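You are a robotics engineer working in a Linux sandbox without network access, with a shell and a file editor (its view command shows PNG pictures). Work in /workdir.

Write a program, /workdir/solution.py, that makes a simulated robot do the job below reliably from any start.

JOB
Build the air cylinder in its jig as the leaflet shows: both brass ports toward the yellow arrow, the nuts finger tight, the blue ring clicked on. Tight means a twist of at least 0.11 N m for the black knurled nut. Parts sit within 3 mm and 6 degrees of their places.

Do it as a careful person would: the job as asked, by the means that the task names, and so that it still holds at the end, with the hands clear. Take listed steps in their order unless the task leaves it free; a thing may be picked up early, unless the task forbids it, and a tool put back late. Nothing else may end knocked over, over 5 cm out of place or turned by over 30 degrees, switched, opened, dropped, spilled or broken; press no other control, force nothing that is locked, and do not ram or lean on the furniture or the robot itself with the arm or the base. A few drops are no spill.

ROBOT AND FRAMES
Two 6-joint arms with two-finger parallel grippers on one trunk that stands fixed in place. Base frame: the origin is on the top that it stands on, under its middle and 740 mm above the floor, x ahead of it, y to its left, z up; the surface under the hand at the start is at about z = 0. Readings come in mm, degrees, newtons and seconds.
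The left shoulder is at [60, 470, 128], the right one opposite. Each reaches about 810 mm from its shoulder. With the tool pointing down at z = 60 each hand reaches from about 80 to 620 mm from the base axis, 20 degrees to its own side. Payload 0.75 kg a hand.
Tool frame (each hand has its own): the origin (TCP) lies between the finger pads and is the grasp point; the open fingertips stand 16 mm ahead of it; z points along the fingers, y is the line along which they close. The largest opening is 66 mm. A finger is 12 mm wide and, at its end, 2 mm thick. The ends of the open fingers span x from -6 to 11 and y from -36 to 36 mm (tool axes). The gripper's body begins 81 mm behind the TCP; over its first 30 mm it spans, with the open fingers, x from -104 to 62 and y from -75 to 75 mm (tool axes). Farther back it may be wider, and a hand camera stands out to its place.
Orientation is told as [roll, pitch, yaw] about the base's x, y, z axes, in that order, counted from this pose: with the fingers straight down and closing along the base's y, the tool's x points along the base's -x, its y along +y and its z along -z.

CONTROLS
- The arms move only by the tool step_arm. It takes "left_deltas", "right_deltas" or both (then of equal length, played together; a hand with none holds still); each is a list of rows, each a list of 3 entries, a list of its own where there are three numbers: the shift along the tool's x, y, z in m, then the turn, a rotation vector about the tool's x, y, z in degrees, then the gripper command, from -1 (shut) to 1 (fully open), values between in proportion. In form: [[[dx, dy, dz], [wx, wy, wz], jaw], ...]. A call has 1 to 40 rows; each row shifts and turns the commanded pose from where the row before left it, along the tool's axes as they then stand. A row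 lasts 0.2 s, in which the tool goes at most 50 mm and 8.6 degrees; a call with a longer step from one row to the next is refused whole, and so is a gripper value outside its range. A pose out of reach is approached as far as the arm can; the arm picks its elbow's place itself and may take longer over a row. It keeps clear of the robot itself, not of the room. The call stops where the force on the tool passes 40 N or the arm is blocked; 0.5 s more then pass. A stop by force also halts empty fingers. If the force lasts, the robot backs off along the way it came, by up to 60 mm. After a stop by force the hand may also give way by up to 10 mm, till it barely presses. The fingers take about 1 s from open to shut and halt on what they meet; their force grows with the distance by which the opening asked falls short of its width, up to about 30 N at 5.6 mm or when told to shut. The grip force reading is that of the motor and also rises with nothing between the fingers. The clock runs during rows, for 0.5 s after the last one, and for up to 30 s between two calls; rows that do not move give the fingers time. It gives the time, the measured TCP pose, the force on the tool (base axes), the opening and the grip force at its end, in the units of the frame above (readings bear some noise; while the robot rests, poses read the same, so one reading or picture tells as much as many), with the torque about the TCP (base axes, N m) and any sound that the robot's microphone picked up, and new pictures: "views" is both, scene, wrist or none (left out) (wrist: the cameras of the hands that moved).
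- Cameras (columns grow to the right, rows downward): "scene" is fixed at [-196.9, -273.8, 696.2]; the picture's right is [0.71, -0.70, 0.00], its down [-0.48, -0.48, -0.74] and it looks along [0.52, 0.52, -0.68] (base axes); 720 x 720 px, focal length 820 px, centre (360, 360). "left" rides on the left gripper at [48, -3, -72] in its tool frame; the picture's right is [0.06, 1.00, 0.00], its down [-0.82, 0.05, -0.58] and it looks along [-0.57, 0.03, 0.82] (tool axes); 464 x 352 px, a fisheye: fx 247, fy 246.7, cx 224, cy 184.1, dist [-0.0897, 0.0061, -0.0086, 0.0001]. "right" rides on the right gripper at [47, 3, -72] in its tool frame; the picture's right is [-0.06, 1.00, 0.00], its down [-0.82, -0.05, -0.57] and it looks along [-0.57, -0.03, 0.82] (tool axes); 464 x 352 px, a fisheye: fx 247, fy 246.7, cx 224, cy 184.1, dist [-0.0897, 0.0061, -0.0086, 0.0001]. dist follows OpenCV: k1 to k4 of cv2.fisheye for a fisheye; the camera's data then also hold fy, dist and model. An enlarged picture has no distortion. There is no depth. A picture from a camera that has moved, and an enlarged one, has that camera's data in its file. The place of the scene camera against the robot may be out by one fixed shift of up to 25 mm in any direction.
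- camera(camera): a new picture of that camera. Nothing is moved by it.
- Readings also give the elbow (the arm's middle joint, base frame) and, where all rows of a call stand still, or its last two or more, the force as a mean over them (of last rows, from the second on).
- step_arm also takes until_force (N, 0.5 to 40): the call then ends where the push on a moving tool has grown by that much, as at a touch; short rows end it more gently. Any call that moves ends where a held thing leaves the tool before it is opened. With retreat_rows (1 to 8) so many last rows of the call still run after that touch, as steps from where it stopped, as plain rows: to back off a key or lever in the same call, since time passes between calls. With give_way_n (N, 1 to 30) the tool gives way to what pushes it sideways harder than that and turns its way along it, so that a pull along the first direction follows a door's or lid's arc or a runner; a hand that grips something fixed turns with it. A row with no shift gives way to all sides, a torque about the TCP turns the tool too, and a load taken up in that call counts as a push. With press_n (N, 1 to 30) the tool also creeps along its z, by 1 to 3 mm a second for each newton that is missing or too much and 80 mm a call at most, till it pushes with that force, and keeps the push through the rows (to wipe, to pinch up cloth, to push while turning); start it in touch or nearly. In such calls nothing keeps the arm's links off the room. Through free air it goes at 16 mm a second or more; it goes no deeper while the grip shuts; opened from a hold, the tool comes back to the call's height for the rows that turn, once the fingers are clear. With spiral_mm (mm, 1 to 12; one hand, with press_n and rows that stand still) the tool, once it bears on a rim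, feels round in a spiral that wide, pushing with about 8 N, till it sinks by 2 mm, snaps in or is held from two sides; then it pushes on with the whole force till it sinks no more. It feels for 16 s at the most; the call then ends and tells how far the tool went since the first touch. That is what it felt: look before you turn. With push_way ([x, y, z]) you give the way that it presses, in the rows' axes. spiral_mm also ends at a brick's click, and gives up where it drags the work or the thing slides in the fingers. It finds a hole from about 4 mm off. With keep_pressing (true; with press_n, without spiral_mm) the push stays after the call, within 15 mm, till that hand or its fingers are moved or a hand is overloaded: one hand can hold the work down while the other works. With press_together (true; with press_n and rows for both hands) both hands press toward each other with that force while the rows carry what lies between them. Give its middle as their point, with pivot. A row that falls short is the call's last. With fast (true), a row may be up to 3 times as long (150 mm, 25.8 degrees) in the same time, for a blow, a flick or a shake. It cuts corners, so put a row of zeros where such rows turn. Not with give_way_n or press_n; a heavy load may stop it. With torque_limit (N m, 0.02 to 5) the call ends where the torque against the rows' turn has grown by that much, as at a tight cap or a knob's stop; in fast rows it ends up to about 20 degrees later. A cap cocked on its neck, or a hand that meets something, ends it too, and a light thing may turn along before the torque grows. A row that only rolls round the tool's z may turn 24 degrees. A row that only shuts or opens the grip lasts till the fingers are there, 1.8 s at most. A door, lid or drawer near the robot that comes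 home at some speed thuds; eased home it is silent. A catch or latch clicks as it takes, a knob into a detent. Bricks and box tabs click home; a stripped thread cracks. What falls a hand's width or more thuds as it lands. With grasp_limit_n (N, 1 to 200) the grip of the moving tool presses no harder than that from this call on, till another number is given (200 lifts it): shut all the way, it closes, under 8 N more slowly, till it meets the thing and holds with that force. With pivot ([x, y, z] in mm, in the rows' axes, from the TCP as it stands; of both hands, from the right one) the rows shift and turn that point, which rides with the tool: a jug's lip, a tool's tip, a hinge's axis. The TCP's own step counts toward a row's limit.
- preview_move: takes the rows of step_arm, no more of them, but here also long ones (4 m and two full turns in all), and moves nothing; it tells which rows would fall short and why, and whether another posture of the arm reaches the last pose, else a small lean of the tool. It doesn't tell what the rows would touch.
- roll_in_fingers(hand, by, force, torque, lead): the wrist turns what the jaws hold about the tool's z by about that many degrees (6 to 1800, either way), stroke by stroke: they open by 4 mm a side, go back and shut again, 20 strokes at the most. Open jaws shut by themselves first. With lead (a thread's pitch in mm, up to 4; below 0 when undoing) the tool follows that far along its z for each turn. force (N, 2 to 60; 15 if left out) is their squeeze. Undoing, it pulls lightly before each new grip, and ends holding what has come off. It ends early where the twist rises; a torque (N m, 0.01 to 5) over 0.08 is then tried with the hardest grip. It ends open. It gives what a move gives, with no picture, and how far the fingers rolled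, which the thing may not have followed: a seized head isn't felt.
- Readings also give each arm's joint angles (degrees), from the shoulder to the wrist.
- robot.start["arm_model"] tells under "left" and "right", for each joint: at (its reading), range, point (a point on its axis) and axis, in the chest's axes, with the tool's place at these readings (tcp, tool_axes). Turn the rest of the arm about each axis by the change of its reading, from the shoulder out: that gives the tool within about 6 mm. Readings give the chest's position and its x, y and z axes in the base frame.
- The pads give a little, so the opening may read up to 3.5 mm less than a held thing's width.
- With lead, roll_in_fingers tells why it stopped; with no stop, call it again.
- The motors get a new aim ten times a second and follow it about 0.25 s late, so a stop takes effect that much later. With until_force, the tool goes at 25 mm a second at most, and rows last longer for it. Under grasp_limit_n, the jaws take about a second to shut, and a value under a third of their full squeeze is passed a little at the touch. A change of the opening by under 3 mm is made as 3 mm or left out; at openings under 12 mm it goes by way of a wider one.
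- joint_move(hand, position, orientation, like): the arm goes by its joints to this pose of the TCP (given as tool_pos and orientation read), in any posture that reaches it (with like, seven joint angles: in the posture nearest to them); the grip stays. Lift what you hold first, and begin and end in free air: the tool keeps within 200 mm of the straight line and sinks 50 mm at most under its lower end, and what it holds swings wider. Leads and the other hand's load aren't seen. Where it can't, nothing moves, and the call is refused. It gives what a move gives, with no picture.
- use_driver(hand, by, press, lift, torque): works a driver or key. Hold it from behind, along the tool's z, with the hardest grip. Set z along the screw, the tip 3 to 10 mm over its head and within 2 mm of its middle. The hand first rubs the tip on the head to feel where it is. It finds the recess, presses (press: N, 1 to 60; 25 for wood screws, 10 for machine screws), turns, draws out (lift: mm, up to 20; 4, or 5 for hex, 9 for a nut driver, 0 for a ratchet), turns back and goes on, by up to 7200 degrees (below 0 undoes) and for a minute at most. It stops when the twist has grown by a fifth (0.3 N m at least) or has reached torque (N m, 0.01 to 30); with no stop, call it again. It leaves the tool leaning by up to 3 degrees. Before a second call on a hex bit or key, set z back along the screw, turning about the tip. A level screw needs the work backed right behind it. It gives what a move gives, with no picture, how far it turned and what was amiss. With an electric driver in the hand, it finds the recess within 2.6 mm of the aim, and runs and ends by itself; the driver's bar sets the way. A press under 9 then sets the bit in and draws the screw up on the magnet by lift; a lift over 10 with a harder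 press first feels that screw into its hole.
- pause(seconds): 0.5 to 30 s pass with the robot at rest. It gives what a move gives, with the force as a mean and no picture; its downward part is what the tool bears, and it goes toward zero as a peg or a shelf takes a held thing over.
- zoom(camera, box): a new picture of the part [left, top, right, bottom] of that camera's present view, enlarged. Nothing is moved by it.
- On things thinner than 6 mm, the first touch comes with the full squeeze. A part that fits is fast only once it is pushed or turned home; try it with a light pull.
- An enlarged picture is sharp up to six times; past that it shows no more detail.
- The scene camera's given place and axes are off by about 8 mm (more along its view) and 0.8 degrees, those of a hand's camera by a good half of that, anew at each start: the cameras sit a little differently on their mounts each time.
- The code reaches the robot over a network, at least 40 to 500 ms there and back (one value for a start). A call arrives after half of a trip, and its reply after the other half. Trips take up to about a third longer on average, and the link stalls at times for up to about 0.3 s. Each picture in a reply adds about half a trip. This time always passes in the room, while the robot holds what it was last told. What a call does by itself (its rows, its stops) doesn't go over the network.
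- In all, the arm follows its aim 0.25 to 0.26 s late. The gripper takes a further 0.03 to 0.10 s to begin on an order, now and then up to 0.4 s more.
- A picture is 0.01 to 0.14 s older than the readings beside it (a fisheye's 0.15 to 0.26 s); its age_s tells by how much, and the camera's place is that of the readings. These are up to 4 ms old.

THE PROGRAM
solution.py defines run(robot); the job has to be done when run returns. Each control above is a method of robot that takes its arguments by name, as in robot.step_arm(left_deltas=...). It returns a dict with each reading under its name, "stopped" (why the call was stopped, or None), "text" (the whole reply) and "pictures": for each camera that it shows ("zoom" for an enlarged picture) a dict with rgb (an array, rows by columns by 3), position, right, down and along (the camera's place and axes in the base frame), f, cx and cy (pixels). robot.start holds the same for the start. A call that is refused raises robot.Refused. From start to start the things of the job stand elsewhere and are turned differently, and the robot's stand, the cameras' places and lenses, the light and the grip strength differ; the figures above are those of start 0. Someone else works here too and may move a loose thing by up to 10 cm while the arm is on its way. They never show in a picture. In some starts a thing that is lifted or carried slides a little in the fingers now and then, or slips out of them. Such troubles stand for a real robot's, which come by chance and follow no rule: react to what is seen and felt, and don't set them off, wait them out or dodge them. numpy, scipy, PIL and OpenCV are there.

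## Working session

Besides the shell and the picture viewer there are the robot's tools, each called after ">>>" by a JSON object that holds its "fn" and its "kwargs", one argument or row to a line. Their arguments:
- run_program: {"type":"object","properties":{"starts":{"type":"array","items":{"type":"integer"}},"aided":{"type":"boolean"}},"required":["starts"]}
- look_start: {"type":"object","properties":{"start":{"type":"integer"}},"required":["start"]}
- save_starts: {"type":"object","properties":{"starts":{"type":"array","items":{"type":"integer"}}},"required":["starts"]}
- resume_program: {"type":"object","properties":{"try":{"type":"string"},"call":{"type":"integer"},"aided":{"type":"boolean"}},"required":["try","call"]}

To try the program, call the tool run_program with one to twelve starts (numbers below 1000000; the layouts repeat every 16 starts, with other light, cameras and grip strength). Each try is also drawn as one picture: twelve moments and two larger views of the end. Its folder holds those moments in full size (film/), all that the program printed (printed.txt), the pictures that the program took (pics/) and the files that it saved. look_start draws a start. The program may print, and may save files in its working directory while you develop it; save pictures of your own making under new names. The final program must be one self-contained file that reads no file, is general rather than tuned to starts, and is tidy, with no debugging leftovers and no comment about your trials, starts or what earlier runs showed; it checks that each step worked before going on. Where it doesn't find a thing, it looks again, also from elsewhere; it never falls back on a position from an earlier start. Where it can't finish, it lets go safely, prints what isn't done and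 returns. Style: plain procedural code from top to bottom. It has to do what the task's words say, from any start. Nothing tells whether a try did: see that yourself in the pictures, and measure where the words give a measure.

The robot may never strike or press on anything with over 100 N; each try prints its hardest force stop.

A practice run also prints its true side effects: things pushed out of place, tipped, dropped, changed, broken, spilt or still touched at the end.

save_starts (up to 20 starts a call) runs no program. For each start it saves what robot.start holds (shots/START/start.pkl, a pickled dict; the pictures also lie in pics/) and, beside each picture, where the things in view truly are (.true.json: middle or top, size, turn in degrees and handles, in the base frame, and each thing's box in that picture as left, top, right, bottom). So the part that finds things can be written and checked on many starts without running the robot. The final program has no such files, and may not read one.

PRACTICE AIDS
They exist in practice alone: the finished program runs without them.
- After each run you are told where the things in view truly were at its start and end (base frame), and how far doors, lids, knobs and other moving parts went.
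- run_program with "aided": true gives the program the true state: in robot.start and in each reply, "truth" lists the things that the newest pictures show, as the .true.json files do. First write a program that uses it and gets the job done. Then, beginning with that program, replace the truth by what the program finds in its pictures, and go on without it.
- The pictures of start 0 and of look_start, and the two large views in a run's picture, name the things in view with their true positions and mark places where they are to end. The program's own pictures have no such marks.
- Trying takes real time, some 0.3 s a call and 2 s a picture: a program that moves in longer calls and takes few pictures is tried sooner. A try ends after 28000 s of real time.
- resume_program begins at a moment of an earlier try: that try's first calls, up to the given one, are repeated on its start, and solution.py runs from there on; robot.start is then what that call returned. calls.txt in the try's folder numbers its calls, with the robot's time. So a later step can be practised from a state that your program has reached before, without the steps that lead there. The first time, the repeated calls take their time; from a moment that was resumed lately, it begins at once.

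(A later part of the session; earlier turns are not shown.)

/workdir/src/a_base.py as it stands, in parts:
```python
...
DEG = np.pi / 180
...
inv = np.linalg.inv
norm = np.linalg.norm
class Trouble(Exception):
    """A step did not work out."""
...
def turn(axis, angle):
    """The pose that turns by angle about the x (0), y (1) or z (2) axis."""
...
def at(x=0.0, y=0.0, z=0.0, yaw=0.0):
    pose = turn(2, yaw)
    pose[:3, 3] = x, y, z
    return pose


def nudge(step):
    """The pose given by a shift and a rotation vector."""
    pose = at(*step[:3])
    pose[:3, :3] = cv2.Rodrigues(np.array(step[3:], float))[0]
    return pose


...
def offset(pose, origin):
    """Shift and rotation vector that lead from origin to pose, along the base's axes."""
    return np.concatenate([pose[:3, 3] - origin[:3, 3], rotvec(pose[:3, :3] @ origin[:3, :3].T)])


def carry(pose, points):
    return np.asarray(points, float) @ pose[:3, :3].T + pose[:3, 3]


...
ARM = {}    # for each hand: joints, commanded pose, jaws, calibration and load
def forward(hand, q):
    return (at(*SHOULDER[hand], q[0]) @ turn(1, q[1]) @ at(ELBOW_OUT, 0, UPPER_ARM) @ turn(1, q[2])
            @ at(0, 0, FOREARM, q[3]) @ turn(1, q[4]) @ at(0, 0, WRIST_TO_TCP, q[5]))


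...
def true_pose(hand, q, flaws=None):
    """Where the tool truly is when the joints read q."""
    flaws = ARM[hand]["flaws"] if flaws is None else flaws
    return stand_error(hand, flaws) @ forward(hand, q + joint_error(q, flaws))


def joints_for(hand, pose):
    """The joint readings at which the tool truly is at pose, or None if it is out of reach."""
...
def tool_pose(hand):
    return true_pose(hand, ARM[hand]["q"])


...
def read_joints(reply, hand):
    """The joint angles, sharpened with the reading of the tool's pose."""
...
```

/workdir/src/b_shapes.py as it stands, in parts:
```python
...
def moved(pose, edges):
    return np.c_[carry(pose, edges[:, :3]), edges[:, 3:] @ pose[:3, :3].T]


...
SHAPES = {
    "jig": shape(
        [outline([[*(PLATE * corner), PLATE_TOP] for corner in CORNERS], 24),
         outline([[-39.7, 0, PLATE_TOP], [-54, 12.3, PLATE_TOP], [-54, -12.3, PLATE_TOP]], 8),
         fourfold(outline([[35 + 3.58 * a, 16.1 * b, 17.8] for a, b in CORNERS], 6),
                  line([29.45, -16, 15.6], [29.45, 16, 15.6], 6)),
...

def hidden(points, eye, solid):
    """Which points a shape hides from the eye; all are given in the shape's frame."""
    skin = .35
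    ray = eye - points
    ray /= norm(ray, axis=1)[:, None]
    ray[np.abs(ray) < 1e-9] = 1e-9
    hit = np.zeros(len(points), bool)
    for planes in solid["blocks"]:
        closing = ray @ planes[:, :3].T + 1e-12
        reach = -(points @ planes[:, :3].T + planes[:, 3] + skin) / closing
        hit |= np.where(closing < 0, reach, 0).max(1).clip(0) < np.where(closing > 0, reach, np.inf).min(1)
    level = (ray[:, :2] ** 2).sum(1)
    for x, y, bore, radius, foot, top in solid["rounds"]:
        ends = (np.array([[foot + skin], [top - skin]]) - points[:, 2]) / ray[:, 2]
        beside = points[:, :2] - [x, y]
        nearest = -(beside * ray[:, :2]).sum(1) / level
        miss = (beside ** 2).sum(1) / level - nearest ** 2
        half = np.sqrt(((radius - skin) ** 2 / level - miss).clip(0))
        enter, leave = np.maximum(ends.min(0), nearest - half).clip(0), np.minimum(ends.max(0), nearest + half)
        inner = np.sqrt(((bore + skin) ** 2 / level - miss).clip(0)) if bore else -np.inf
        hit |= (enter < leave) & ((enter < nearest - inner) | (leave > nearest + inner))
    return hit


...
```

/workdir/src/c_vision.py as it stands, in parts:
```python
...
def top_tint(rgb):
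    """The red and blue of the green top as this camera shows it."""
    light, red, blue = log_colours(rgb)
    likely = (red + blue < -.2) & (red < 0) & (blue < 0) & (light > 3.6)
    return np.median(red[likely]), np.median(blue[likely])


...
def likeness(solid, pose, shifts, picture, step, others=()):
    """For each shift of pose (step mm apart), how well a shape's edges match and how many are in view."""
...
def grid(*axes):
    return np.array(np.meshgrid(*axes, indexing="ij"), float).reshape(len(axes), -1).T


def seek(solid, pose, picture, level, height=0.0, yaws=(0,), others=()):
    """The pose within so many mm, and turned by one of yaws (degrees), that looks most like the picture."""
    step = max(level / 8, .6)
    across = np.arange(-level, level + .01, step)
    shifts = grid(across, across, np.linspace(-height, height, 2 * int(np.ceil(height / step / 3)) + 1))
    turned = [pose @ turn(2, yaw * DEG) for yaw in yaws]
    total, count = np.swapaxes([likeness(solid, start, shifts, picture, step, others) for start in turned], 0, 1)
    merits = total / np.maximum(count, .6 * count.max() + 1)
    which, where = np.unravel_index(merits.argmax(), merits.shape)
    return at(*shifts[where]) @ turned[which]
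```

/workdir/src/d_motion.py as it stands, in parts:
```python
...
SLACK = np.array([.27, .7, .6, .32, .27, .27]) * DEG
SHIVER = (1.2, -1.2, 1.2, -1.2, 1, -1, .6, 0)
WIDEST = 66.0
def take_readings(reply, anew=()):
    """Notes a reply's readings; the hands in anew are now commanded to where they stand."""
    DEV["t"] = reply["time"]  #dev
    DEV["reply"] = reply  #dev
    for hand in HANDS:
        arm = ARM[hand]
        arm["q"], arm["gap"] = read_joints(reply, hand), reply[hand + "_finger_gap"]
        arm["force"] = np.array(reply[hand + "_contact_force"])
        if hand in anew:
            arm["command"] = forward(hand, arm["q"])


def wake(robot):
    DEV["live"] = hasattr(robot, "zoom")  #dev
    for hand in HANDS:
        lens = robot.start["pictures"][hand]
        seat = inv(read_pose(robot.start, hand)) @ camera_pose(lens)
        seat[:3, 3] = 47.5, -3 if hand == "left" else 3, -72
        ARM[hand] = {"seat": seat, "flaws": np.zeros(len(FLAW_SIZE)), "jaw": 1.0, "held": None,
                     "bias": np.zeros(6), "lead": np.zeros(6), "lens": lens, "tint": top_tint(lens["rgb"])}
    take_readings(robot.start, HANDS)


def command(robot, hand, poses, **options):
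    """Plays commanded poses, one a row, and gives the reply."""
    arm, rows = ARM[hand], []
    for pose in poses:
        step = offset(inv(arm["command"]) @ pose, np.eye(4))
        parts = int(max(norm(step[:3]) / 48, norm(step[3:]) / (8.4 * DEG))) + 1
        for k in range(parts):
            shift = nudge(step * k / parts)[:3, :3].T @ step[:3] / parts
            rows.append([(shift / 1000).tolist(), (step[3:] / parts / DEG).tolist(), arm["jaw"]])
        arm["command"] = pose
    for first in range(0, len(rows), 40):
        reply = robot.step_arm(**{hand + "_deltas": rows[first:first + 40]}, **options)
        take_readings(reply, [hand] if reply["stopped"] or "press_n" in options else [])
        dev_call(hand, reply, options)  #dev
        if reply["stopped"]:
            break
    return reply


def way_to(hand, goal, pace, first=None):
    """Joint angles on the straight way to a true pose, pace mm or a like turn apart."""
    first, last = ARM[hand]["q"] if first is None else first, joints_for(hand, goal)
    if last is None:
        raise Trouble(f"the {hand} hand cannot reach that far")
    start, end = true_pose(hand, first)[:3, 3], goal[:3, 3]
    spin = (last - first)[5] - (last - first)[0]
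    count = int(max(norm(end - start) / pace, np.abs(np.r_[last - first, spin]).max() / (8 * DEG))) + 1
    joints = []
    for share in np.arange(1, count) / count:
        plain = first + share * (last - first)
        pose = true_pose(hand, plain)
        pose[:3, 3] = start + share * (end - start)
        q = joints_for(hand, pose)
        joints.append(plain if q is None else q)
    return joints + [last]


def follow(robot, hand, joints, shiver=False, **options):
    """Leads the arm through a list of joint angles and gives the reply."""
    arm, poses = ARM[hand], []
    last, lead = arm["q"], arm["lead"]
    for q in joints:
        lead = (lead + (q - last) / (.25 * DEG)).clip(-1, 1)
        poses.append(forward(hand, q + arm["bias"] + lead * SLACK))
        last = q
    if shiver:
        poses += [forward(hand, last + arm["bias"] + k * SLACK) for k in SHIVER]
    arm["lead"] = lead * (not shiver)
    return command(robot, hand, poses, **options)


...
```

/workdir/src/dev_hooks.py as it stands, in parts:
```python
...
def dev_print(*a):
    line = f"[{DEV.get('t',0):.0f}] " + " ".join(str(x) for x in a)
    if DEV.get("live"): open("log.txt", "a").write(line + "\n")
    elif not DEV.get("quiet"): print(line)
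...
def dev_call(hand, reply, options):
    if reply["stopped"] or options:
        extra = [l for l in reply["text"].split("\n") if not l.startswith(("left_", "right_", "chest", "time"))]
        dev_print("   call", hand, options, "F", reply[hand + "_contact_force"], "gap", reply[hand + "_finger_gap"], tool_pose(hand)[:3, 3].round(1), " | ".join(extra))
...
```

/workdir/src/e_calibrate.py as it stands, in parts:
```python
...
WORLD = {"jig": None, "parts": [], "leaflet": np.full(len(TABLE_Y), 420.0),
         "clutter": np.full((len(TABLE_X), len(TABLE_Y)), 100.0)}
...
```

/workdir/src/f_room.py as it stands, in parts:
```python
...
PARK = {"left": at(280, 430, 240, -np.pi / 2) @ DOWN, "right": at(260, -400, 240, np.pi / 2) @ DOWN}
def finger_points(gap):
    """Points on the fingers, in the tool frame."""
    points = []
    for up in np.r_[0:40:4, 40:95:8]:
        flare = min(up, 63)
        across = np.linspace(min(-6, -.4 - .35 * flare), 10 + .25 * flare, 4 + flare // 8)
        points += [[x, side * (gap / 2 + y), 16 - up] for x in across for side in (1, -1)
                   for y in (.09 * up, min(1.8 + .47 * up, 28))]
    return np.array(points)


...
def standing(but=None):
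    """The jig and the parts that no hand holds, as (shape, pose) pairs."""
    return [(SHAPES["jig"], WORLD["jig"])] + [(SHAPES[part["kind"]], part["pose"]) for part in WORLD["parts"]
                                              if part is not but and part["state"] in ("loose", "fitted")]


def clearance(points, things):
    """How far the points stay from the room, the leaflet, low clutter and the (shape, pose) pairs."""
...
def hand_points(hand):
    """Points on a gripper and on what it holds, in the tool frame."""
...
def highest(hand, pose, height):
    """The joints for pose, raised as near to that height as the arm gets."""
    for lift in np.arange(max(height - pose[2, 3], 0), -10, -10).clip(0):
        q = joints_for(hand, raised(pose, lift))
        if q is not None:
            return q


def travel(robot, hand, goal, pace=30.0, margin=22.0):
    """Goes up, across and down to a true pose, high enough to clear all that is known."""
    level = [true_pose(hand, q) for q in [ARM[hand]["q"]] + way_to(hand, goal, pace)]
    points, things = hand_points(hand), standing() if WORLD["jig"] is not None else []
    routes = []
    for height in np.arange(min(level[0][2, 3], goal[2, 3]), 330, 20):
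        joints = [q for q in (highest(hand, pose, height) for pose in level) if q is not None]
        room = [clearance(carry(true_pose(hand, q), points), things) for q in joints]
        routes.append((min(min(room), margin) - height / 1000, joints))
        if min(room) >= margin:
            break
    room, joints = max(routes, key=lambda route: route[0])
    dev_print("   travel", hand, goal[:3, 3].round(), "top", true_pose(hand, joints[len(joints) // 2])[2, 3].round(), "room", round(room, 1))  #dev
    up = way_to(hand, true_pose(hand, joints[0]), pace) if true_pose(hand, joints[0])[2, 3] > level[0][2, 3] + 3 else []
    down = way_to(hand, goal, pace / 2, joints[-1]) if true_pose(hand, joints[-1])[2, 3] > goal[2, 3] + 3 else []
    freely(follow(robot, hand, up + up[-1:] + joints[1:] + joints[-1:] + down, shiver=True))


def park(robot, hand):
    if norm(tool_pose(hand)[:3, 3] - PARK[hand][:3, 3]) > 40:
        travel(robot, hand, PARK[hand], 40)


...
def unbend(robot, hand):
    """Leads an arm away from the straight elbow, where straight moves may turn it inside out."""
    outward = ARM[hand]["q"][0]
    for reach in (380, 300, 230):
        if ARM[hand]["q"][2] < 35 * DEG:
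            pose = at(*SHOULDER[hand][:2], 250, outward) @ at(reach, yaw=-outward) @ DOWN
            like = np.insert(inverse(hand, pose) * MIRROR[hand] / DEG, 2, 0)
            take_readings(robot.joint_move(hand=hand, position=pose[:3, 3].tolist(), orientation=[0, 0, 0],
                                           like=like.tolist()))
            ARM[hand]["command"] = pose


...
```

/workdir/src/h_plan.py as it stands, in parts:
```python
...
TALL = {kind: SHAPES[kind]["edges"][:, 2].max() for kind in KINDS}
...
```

```bash
cd /workdir
cat dev/t_plan.py; python3 - <<'EOF'
p='/workdir/src/d_motion.py'; s=open(p).read()
old=s[s.index("def command("):s.index("def way_to(")]
new='''def command(robot, hand, poses, openings=None):
    """Plays commanded poses, one a row, with an opening for each or with the present one."""
    arm, rows = ARM[hand], []
    for pose, opening in zip(poses, openings or itertools.repeat(arm["opening"])):
        step = offset(inv(arm["command"]) @ pose, np.eye(4)).round(9)
        most = 8.4 * DEG if step[:5].any() else 23.9 * DEG
        parts = int(max(norm(step[:3]) / 48, norm(step[3:]) / most)) + 1
        for k in range(parts):
            shift = nudge(step * k / parts)[:3, :3].T @ step[:3] / parts
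            rows.append([(shift / 1000).tolist(), (step[3:] / parts / DEG).tolist(), 2 * opening / WIDEST - 1])
        arm["command"], arm["opening"] = pose, opening
    for first in range(0, len(rows), 40):
        reply = robot.step_arm(**{hand + "_deltas": rows[first:first + 40]})
        take_readings(reply, [hand] if reply["stopped"] else [])
        dev_call(hand, reply, {})  #dev
        if reply["stopped"]:
            arm["lead"], arm["aim"] = np.zeros(6), arm["q"]
            raise Trouble(f"the {hand} hand was {reply['stopped']}")
        if arm["held"] and arm["gap"] < arm["held"]["gap"] - 4:
            raise Trouble(f"the {arm['held']['kind']} has left the fingers")


'''
s=s.replace(old,new)
old=s[s.index("def follow("):]
new='''def follow(robot, hand, joints, shiver=True):
    """Leads the arm through a list of joint angles."""
    arm, poses = ARM[hand], []
    last, lead = arm["q"], arm["lead"]
    for q in joints:
        lead = (lead + (q - last) / (.25 * DEG)).clip(-1, 1)
        poses.append(forward(hand, q + arm["bias"] + lead * SLACK))
        last = q
    if shiver:
        poses += [forward(hand, last + arm["bias"] + k * SLACK) for k in SHIVER]
    arm["lead"], arm["aim"] = lead * (not shiver), last
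    command(robot, hand, poses)


def glide(robot, hand, goal, pace=8.0):
    """Moves the tool straight to a true pose."""
    follow(robot, hand, way_to(hand, goal, pace))


def settle(robot, hand, goal, level, height=1.5, tip=(0, 0, 16), tries=7):
    """Corrects the command till the point tip of the tool is that near its goal."""
    arm, wanted = ARM[hand], joints_for(hand, goal)
    if wanted is None:
        raise Trouble(f"the {hand} hand cannot reach that far")
    for attempt in range(tries):
        miss = carry(tool_pose(hand), tip) - carry(goal, tip)
        lean = norm(offset(tool_pose(hand), goal)[3:])
        ease = 1 + .1 * attempt
        if norm(miss[:2]) < level * ease and abs(miss[2]) < height * ease and lean < DEG:
            break
        gain = 0 if arm["lead"].any() else .9 if attempt < 2 else .55
        arm["bias"] = (arm["bias"] + gain * (arm["aim"] - arm["q"])).clip(-4 * DEG, 4 * DEG)
        arm["lead"], arm["aim"] = np.zeros(6), wanted
        command(robot, hand, [forward(hand, wanted + arm["bias"] + k * SLACK) for k in SHIVER])
    dev_print("   settle", hand, attempt, (carry(tool_pose(hand), tip) - carry(goal, tip)).round(2), round(lean / DEG, 2))  #dev


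def relax(robot, hand):
    """Takes the push off whatever the hand bears on."""
    arm = ARM[hand]
    arm["lead"], arm["aim"] = np.zeros(6), arm["q"]
    command(robot, hand, [forward(hand, arm["q"] + arm["bias"])])


def set_jaws(robot, hand, opening):
    command(robot, hand, [ARM[hand]["command"]] * 2, [opening] * 2)
'''
s=s.replace(old,new)
s=s.replace('''        arm["force"] = np.array(reply[hand + "_contact_force"])
''','''        arm["push"], arm["torque"] = reply[hand + "_contact_force"][2], reply[hand + "_torque"][2]
''')
s=s.replace('''"jaw": 1.0, "held": None,''','''"opening": WIDEST, "held": None,''')
s=s.replace('''"lead": np.zeros(6), "lens": lens, "tint": top_tint(lens["rgb"])}''','''"lead": np.zeros(6), "aim": read_joints(robot.start, hand),
                     "lens": lens, "tint": top_tint(lens["rgb"])}''')
open(p,'w').write(s)

p='/workdir/src/c_vision.py'; s=open(p).read()
old=s[s.index("def seek("):]
new='''def likeliest(solid, poses, shifts, picture, step, others):
    """The one of the poses, with the one of the shifts (step mm apart), that looks most like the picture."""
    total, count = np.swapaxes([likeness(solid, pose, shifts, picture, step, others) for pose in poses], 0, 1)
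    merits = total / np.maximum(count, .6 * count.max() + 1)
    which, where = np.unravel_index(merits.argmax(), merits.shape)
    return at(*shifts[where]) @ poses[which]


def seek(solid, pose, picture, level, height=0.0, yaws=(0,), others=()):
    """The pose within so many mm, and turned by one of yaws (degrees), that looks most like the picture."""
    step = max(level / 8, .6)
    across = np.arange(-level, level + .01, step)
    shifts = grid(across, across, np.linspace(-height, height, 2 * int(np.ceil(height / step / 3)) + 1))
    return likeliest(solid, [pose @ turn(2, yaw * DEG) for yaw in yaws], shifts, picture, step, others)
'''
s=s.replace(old,new); open(p,'w').write(s)

p='/workdir/src/f_room.py'; s=open(p).read()
s=s.replace("np.linspace(min(-6, -.4 - .35 * flare), 10 + .25 * flare, 4 + flare // 8)","np.linspace(-1 - .35 * flare, 10 + .25 * flare, 4 + flare // 8)")
old=s[s.index("def travel("):s.index("def park(")]
new='''def travel(robot, hand, goal, pace=40.0, margin=22.0):
    """Goes up, across and down to a true pose, high enough to clear all that is known.

    An empty hand also stays above the tallest loose part, which may have been moved.
    """
    level = [true_pose(hand, q) for q in [ARM[hand]["q"]] + way_to(hand, goal, pace)]
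    points, things = hand_points(hand), standing() if WORLD["jig"] is not None else []
    lowest = min(level[0][2, 3], goal[2, 3])
    if not ARM[hand]["held"]:
        lowest = max([lowest] + [TALL[part["kind"]] + 35 for part in WORLD["parts"] if part["state"] != "fitted"])
    routes = []
    for height in np.arange(lowest, lowest + 260, 15):
        joints = [q for q in (highest(hand, pose, height) for pose in level) if q is not None]
        room = min(clearance(carry(true_pose(hand, q), points), things) for q in joints)
        routes.append((min(room, margin) - height / 100, room, joints))
        if room >= margin:
            break
    _, room, joints = max(routes, key=lambda route: route[0])
    dev_print("   travel", hand, goal[:3, 3].round(), "top", true_pose(hand, joints[len(joints) // 2])[2, 3].round(), "room", round(room, 1))  #dev
    if room < 0:
        raise Trouble(f"the {hand} hand has no free way")
    first, last = true_pose(hand, joints[0]), true_pose(hand, joints[-1])
    up = way_to(hand, first, pace / 2) if first[2, 3] > level[0][2, 3] + 3 else []
    down = way_to(hand, goal, pace / 2, joints[-1]) if last[2, 3] > goal[2, 3] + 3 else []
    follow(robot, hand, up + up[-1:] + joints[1:] + joints[-1:] + down)


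'''
s=s.replace(old,new).replace("travel(robot, hand, PARK[hand], 40)","travel(robot, hand, PARK[hand])")
s=s.replace('''            ARM[hand]["command"] = pose
''','''            ARM[hand].update(command=pose, aim=ARM[hand]["q"])
''')
open(p,'w').write(s)

p='/workdir/src/b_shapes.py'; s=open(p).read()
s=s.replace('''

def hidden(points''','''TALL = {kind: solid["edges"][:, 2].max() for kind, solid in SHAPES.items()}
WIDE = {kind: norm(solid["edges"][:, :2], axis=1).max() for kind, solid in SHAPES.items()}


def hidden(points''',1)
open(p,'w').write(s)
EOF
```

```text
exec(open('/workdir/dev/off.py').read())
from truth import layout
r=pickle.load(open('shots/3/start.pkl','rb'))
class R: start=r
wake(R)
JIG={1:(253,-10),2:(253,90),3:(203,40),4:(203,40),10:(203,40),14:(203,40)}
WORLD['leaflet'][:]=600
for st in range(16):
    WORLD['jig']=at(*JIG.get(st,(251,37))); WORLD['work']=raised(WORLD['jig'],PLATE_TOP); t=time.time()
    WORLD['parts']=[dict(kind=k,pose=at(*xy,0,st*1.3),state='loose') for k,xy in layout(st)]; out=[]; n=0
    for part in WORLD['parts']:
        kind=part['kind']; seat=at(*(RODS[n] if kind=='nut' else (0,0)),SEAT[kind]); n+=kind=='nut'
        goals=turns(kind,WORLD['work']@seat); rise=PLATE_TOP+NARROWS[kind][0]+14; leans=(0,) if kind in('nut','ring') else LEANS
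        way=plan(part,part['pose'],goals,rise,leans); s=''
        if way is None:
            w=plan_relay(part,goals,rise,leans)
            if w is None: out.append(kind+':NONE'); continue
            s=f"{w[0][0]}{round(180-tilt_of(w[1])/DEG)}>{w[3][:2,3].astype(int)}"; part['pose']=w[3]; way=plan(part,part['pose'],goals,rise,leans)
        out.append(f"{kind[0]}:{s}{way[0][0]}{round(180-tilt_of(way[1])/DEG)}"); part.update(state='fitted',pose=way[3],seat=seat)
    print(st,f'{time.time()-t:.0f}s',*out)
```

```bash
cd /workdir && ls -la src dev && wc -l src/*.py
```

```text
dev:
total 2060
drwxr-xr-x 3 agent agent    4096 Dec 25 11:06 .
drwxr-xr-x 8 agent agent    4096 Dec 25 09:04 ..
-rw-r--r-- 1 agent agent     621 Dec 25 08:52 an3.py
-rw-r--r-- 1 agent agent    1289 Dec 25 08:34 armerr.py
-rw-r--r-- 1 agent agent    1502 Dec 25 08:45 armerr2.py
-rw-r--r-- 1 agent agent    2451 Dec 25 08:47 armfit.py
-rw-r--r-- 1 agent agent     717 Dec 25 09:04 build.py
-rw-r--r-- 1 agent agent    1554 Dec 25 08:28 dims.py
-rw-r--r-- 1 agent agent    2697 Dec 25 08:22 exp1.py
-rw-r--r-- 1 agent agent    4986 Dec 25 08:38 exp2.py
-rw-r--r-- 1 agent agent    3843 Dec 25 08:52 exp3.py
-rw-r--r-- 1 agent agent    2755 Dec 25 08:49 fing.py
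-rw-r--r-- 1 agent agent    1628 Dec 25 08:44 fric.py
-rw-r--r-- 1 agent agent    1260 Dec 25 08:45 kin.py
-rw-r--r-- 1 agent agent     773 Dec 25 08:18 mont.py
-rw-r--r-- 1 agent agent    1170 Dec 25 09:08 off.py
drwxr-xr-x 2 agent agent    4096 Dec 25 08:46 out
-rw-r--r-- 1 agent agent 1919105 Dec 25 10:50 out.png
-rw-r--r-- 1 agent agent    2684 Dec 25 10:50 prof.py
-rw-r--r-- 1 agent agent     813 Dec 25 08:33 rect.py
-rw-r--r-- 1 agent agent     583 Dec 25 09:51 shots.py
-rw-r--r-- 1 agent agent     904 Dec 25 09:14 t_cal.py
-rw-r--r-- 1 agent agent     538 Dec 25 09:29 t_col.py
-rw-r--r-- 1 agent agent    1014 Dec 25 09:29 t_col2.py
-rw-r--r-- 1 agent agent    1792 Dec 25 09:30 t_det.py
-rw-r--r-- 1 agent agent     442 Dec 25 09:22 t_fake.py
-rw-r--r-- 1 agent agent     999 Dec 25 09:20 t_grip.py
-rw-r--r-- 1 agent agent    1241 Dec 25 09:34 t_plan.py
-rw-r--r-- 1 agent agent     695 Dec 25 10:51 t_scale.py
-rw-r--r-- 1 agent agent    1889 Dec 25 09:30 truth.py
-rw-r--r-- 1 agent agent    9915 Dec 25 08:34 vis0.py
-rw-r--r-- 1 agent agent     747 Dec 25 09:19 x_grip.py
-rw-r--r-- 1 agent agent     521 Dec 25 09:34 x_main.py
-rw-r--r-- 1 agent agent    2057 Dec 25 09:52 x_nut.py
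-rw-r--r-- 1 agent agent     751 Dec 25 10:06 x_nut2.py
-rw-r--r-- 1 agent agent    1229 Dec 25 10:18 x_nut3.py
-rw-r--r-- 1 agent agent    1787 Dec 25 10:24 x_nut4.py
-rw-r--r-- 1 agent agent    1224 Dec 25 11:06 x_nut5.py
-rw-r--r-- 1 agent agent    1412 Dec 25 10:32 x_ring.py
-rw-r--r-- 1 agent agent    1011 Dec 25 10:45 x_ring2.py
-rw-r--r-- 1 agent agent     301 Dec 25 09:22 x_survey.py
-rw-r--r-- 1 agent agent     759 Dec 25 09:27 x_t.py
-rw-r--r-- 1 agent agent    1546 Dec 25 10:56 x_two.py
-rw-r--r-- 1 agent agent    1237 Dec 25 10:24 x_util.py

src:
total 96
drwxr-xr-x 2 agent agent  4096 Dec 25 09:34 .
drwxr-xr-x 8 agent agent  4096 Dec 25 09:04 ..
-rw-r--r-- 1 agent agent  6417 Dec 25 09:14 a_base.py
-rw-r--r-- 1 agent agent  7173 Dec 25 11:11 b_shapes.py
-rw-r--r-- 1 agent agent 12201 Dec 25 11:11 c_vision.py
-rw-r--r-- 1 agent agent  5563 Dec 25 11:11 d_motion.py
-rw-r--r-- 1 agent agent  1776 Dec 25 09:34 dev_hooks.py
-rw-r--r-- 1 agent agent  5435 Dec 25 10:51 e_calibrate.py
-rw-r--r-- 1 agent agent  6590 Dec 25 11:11 f_room.py
-rw-r--r-- 1 agent agent  9956 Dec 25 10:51 g_survey.py
-rw-r--r-- 1 agent agent  4676 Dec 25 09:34 h_plan.py
-rw-r--r-- 1 agent agent  3692 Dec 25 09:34 i_handle.py
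-rw-r--r-- 1 agent agent  5410 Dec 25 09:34 j_build.py
  182 src/a_base.py
  152 src/b_shapes.py
  228 src/c_vision.py
  119 src/d_motion.py
   30 src/dev_hooks.py
  112 src/e_calibrate.py
  134 src/f_room.py
  197 src/g_survey.py
   87 src/h_plan.py
   73 src/i_handle.py
  104 src/j_build.py
 1418 total
```

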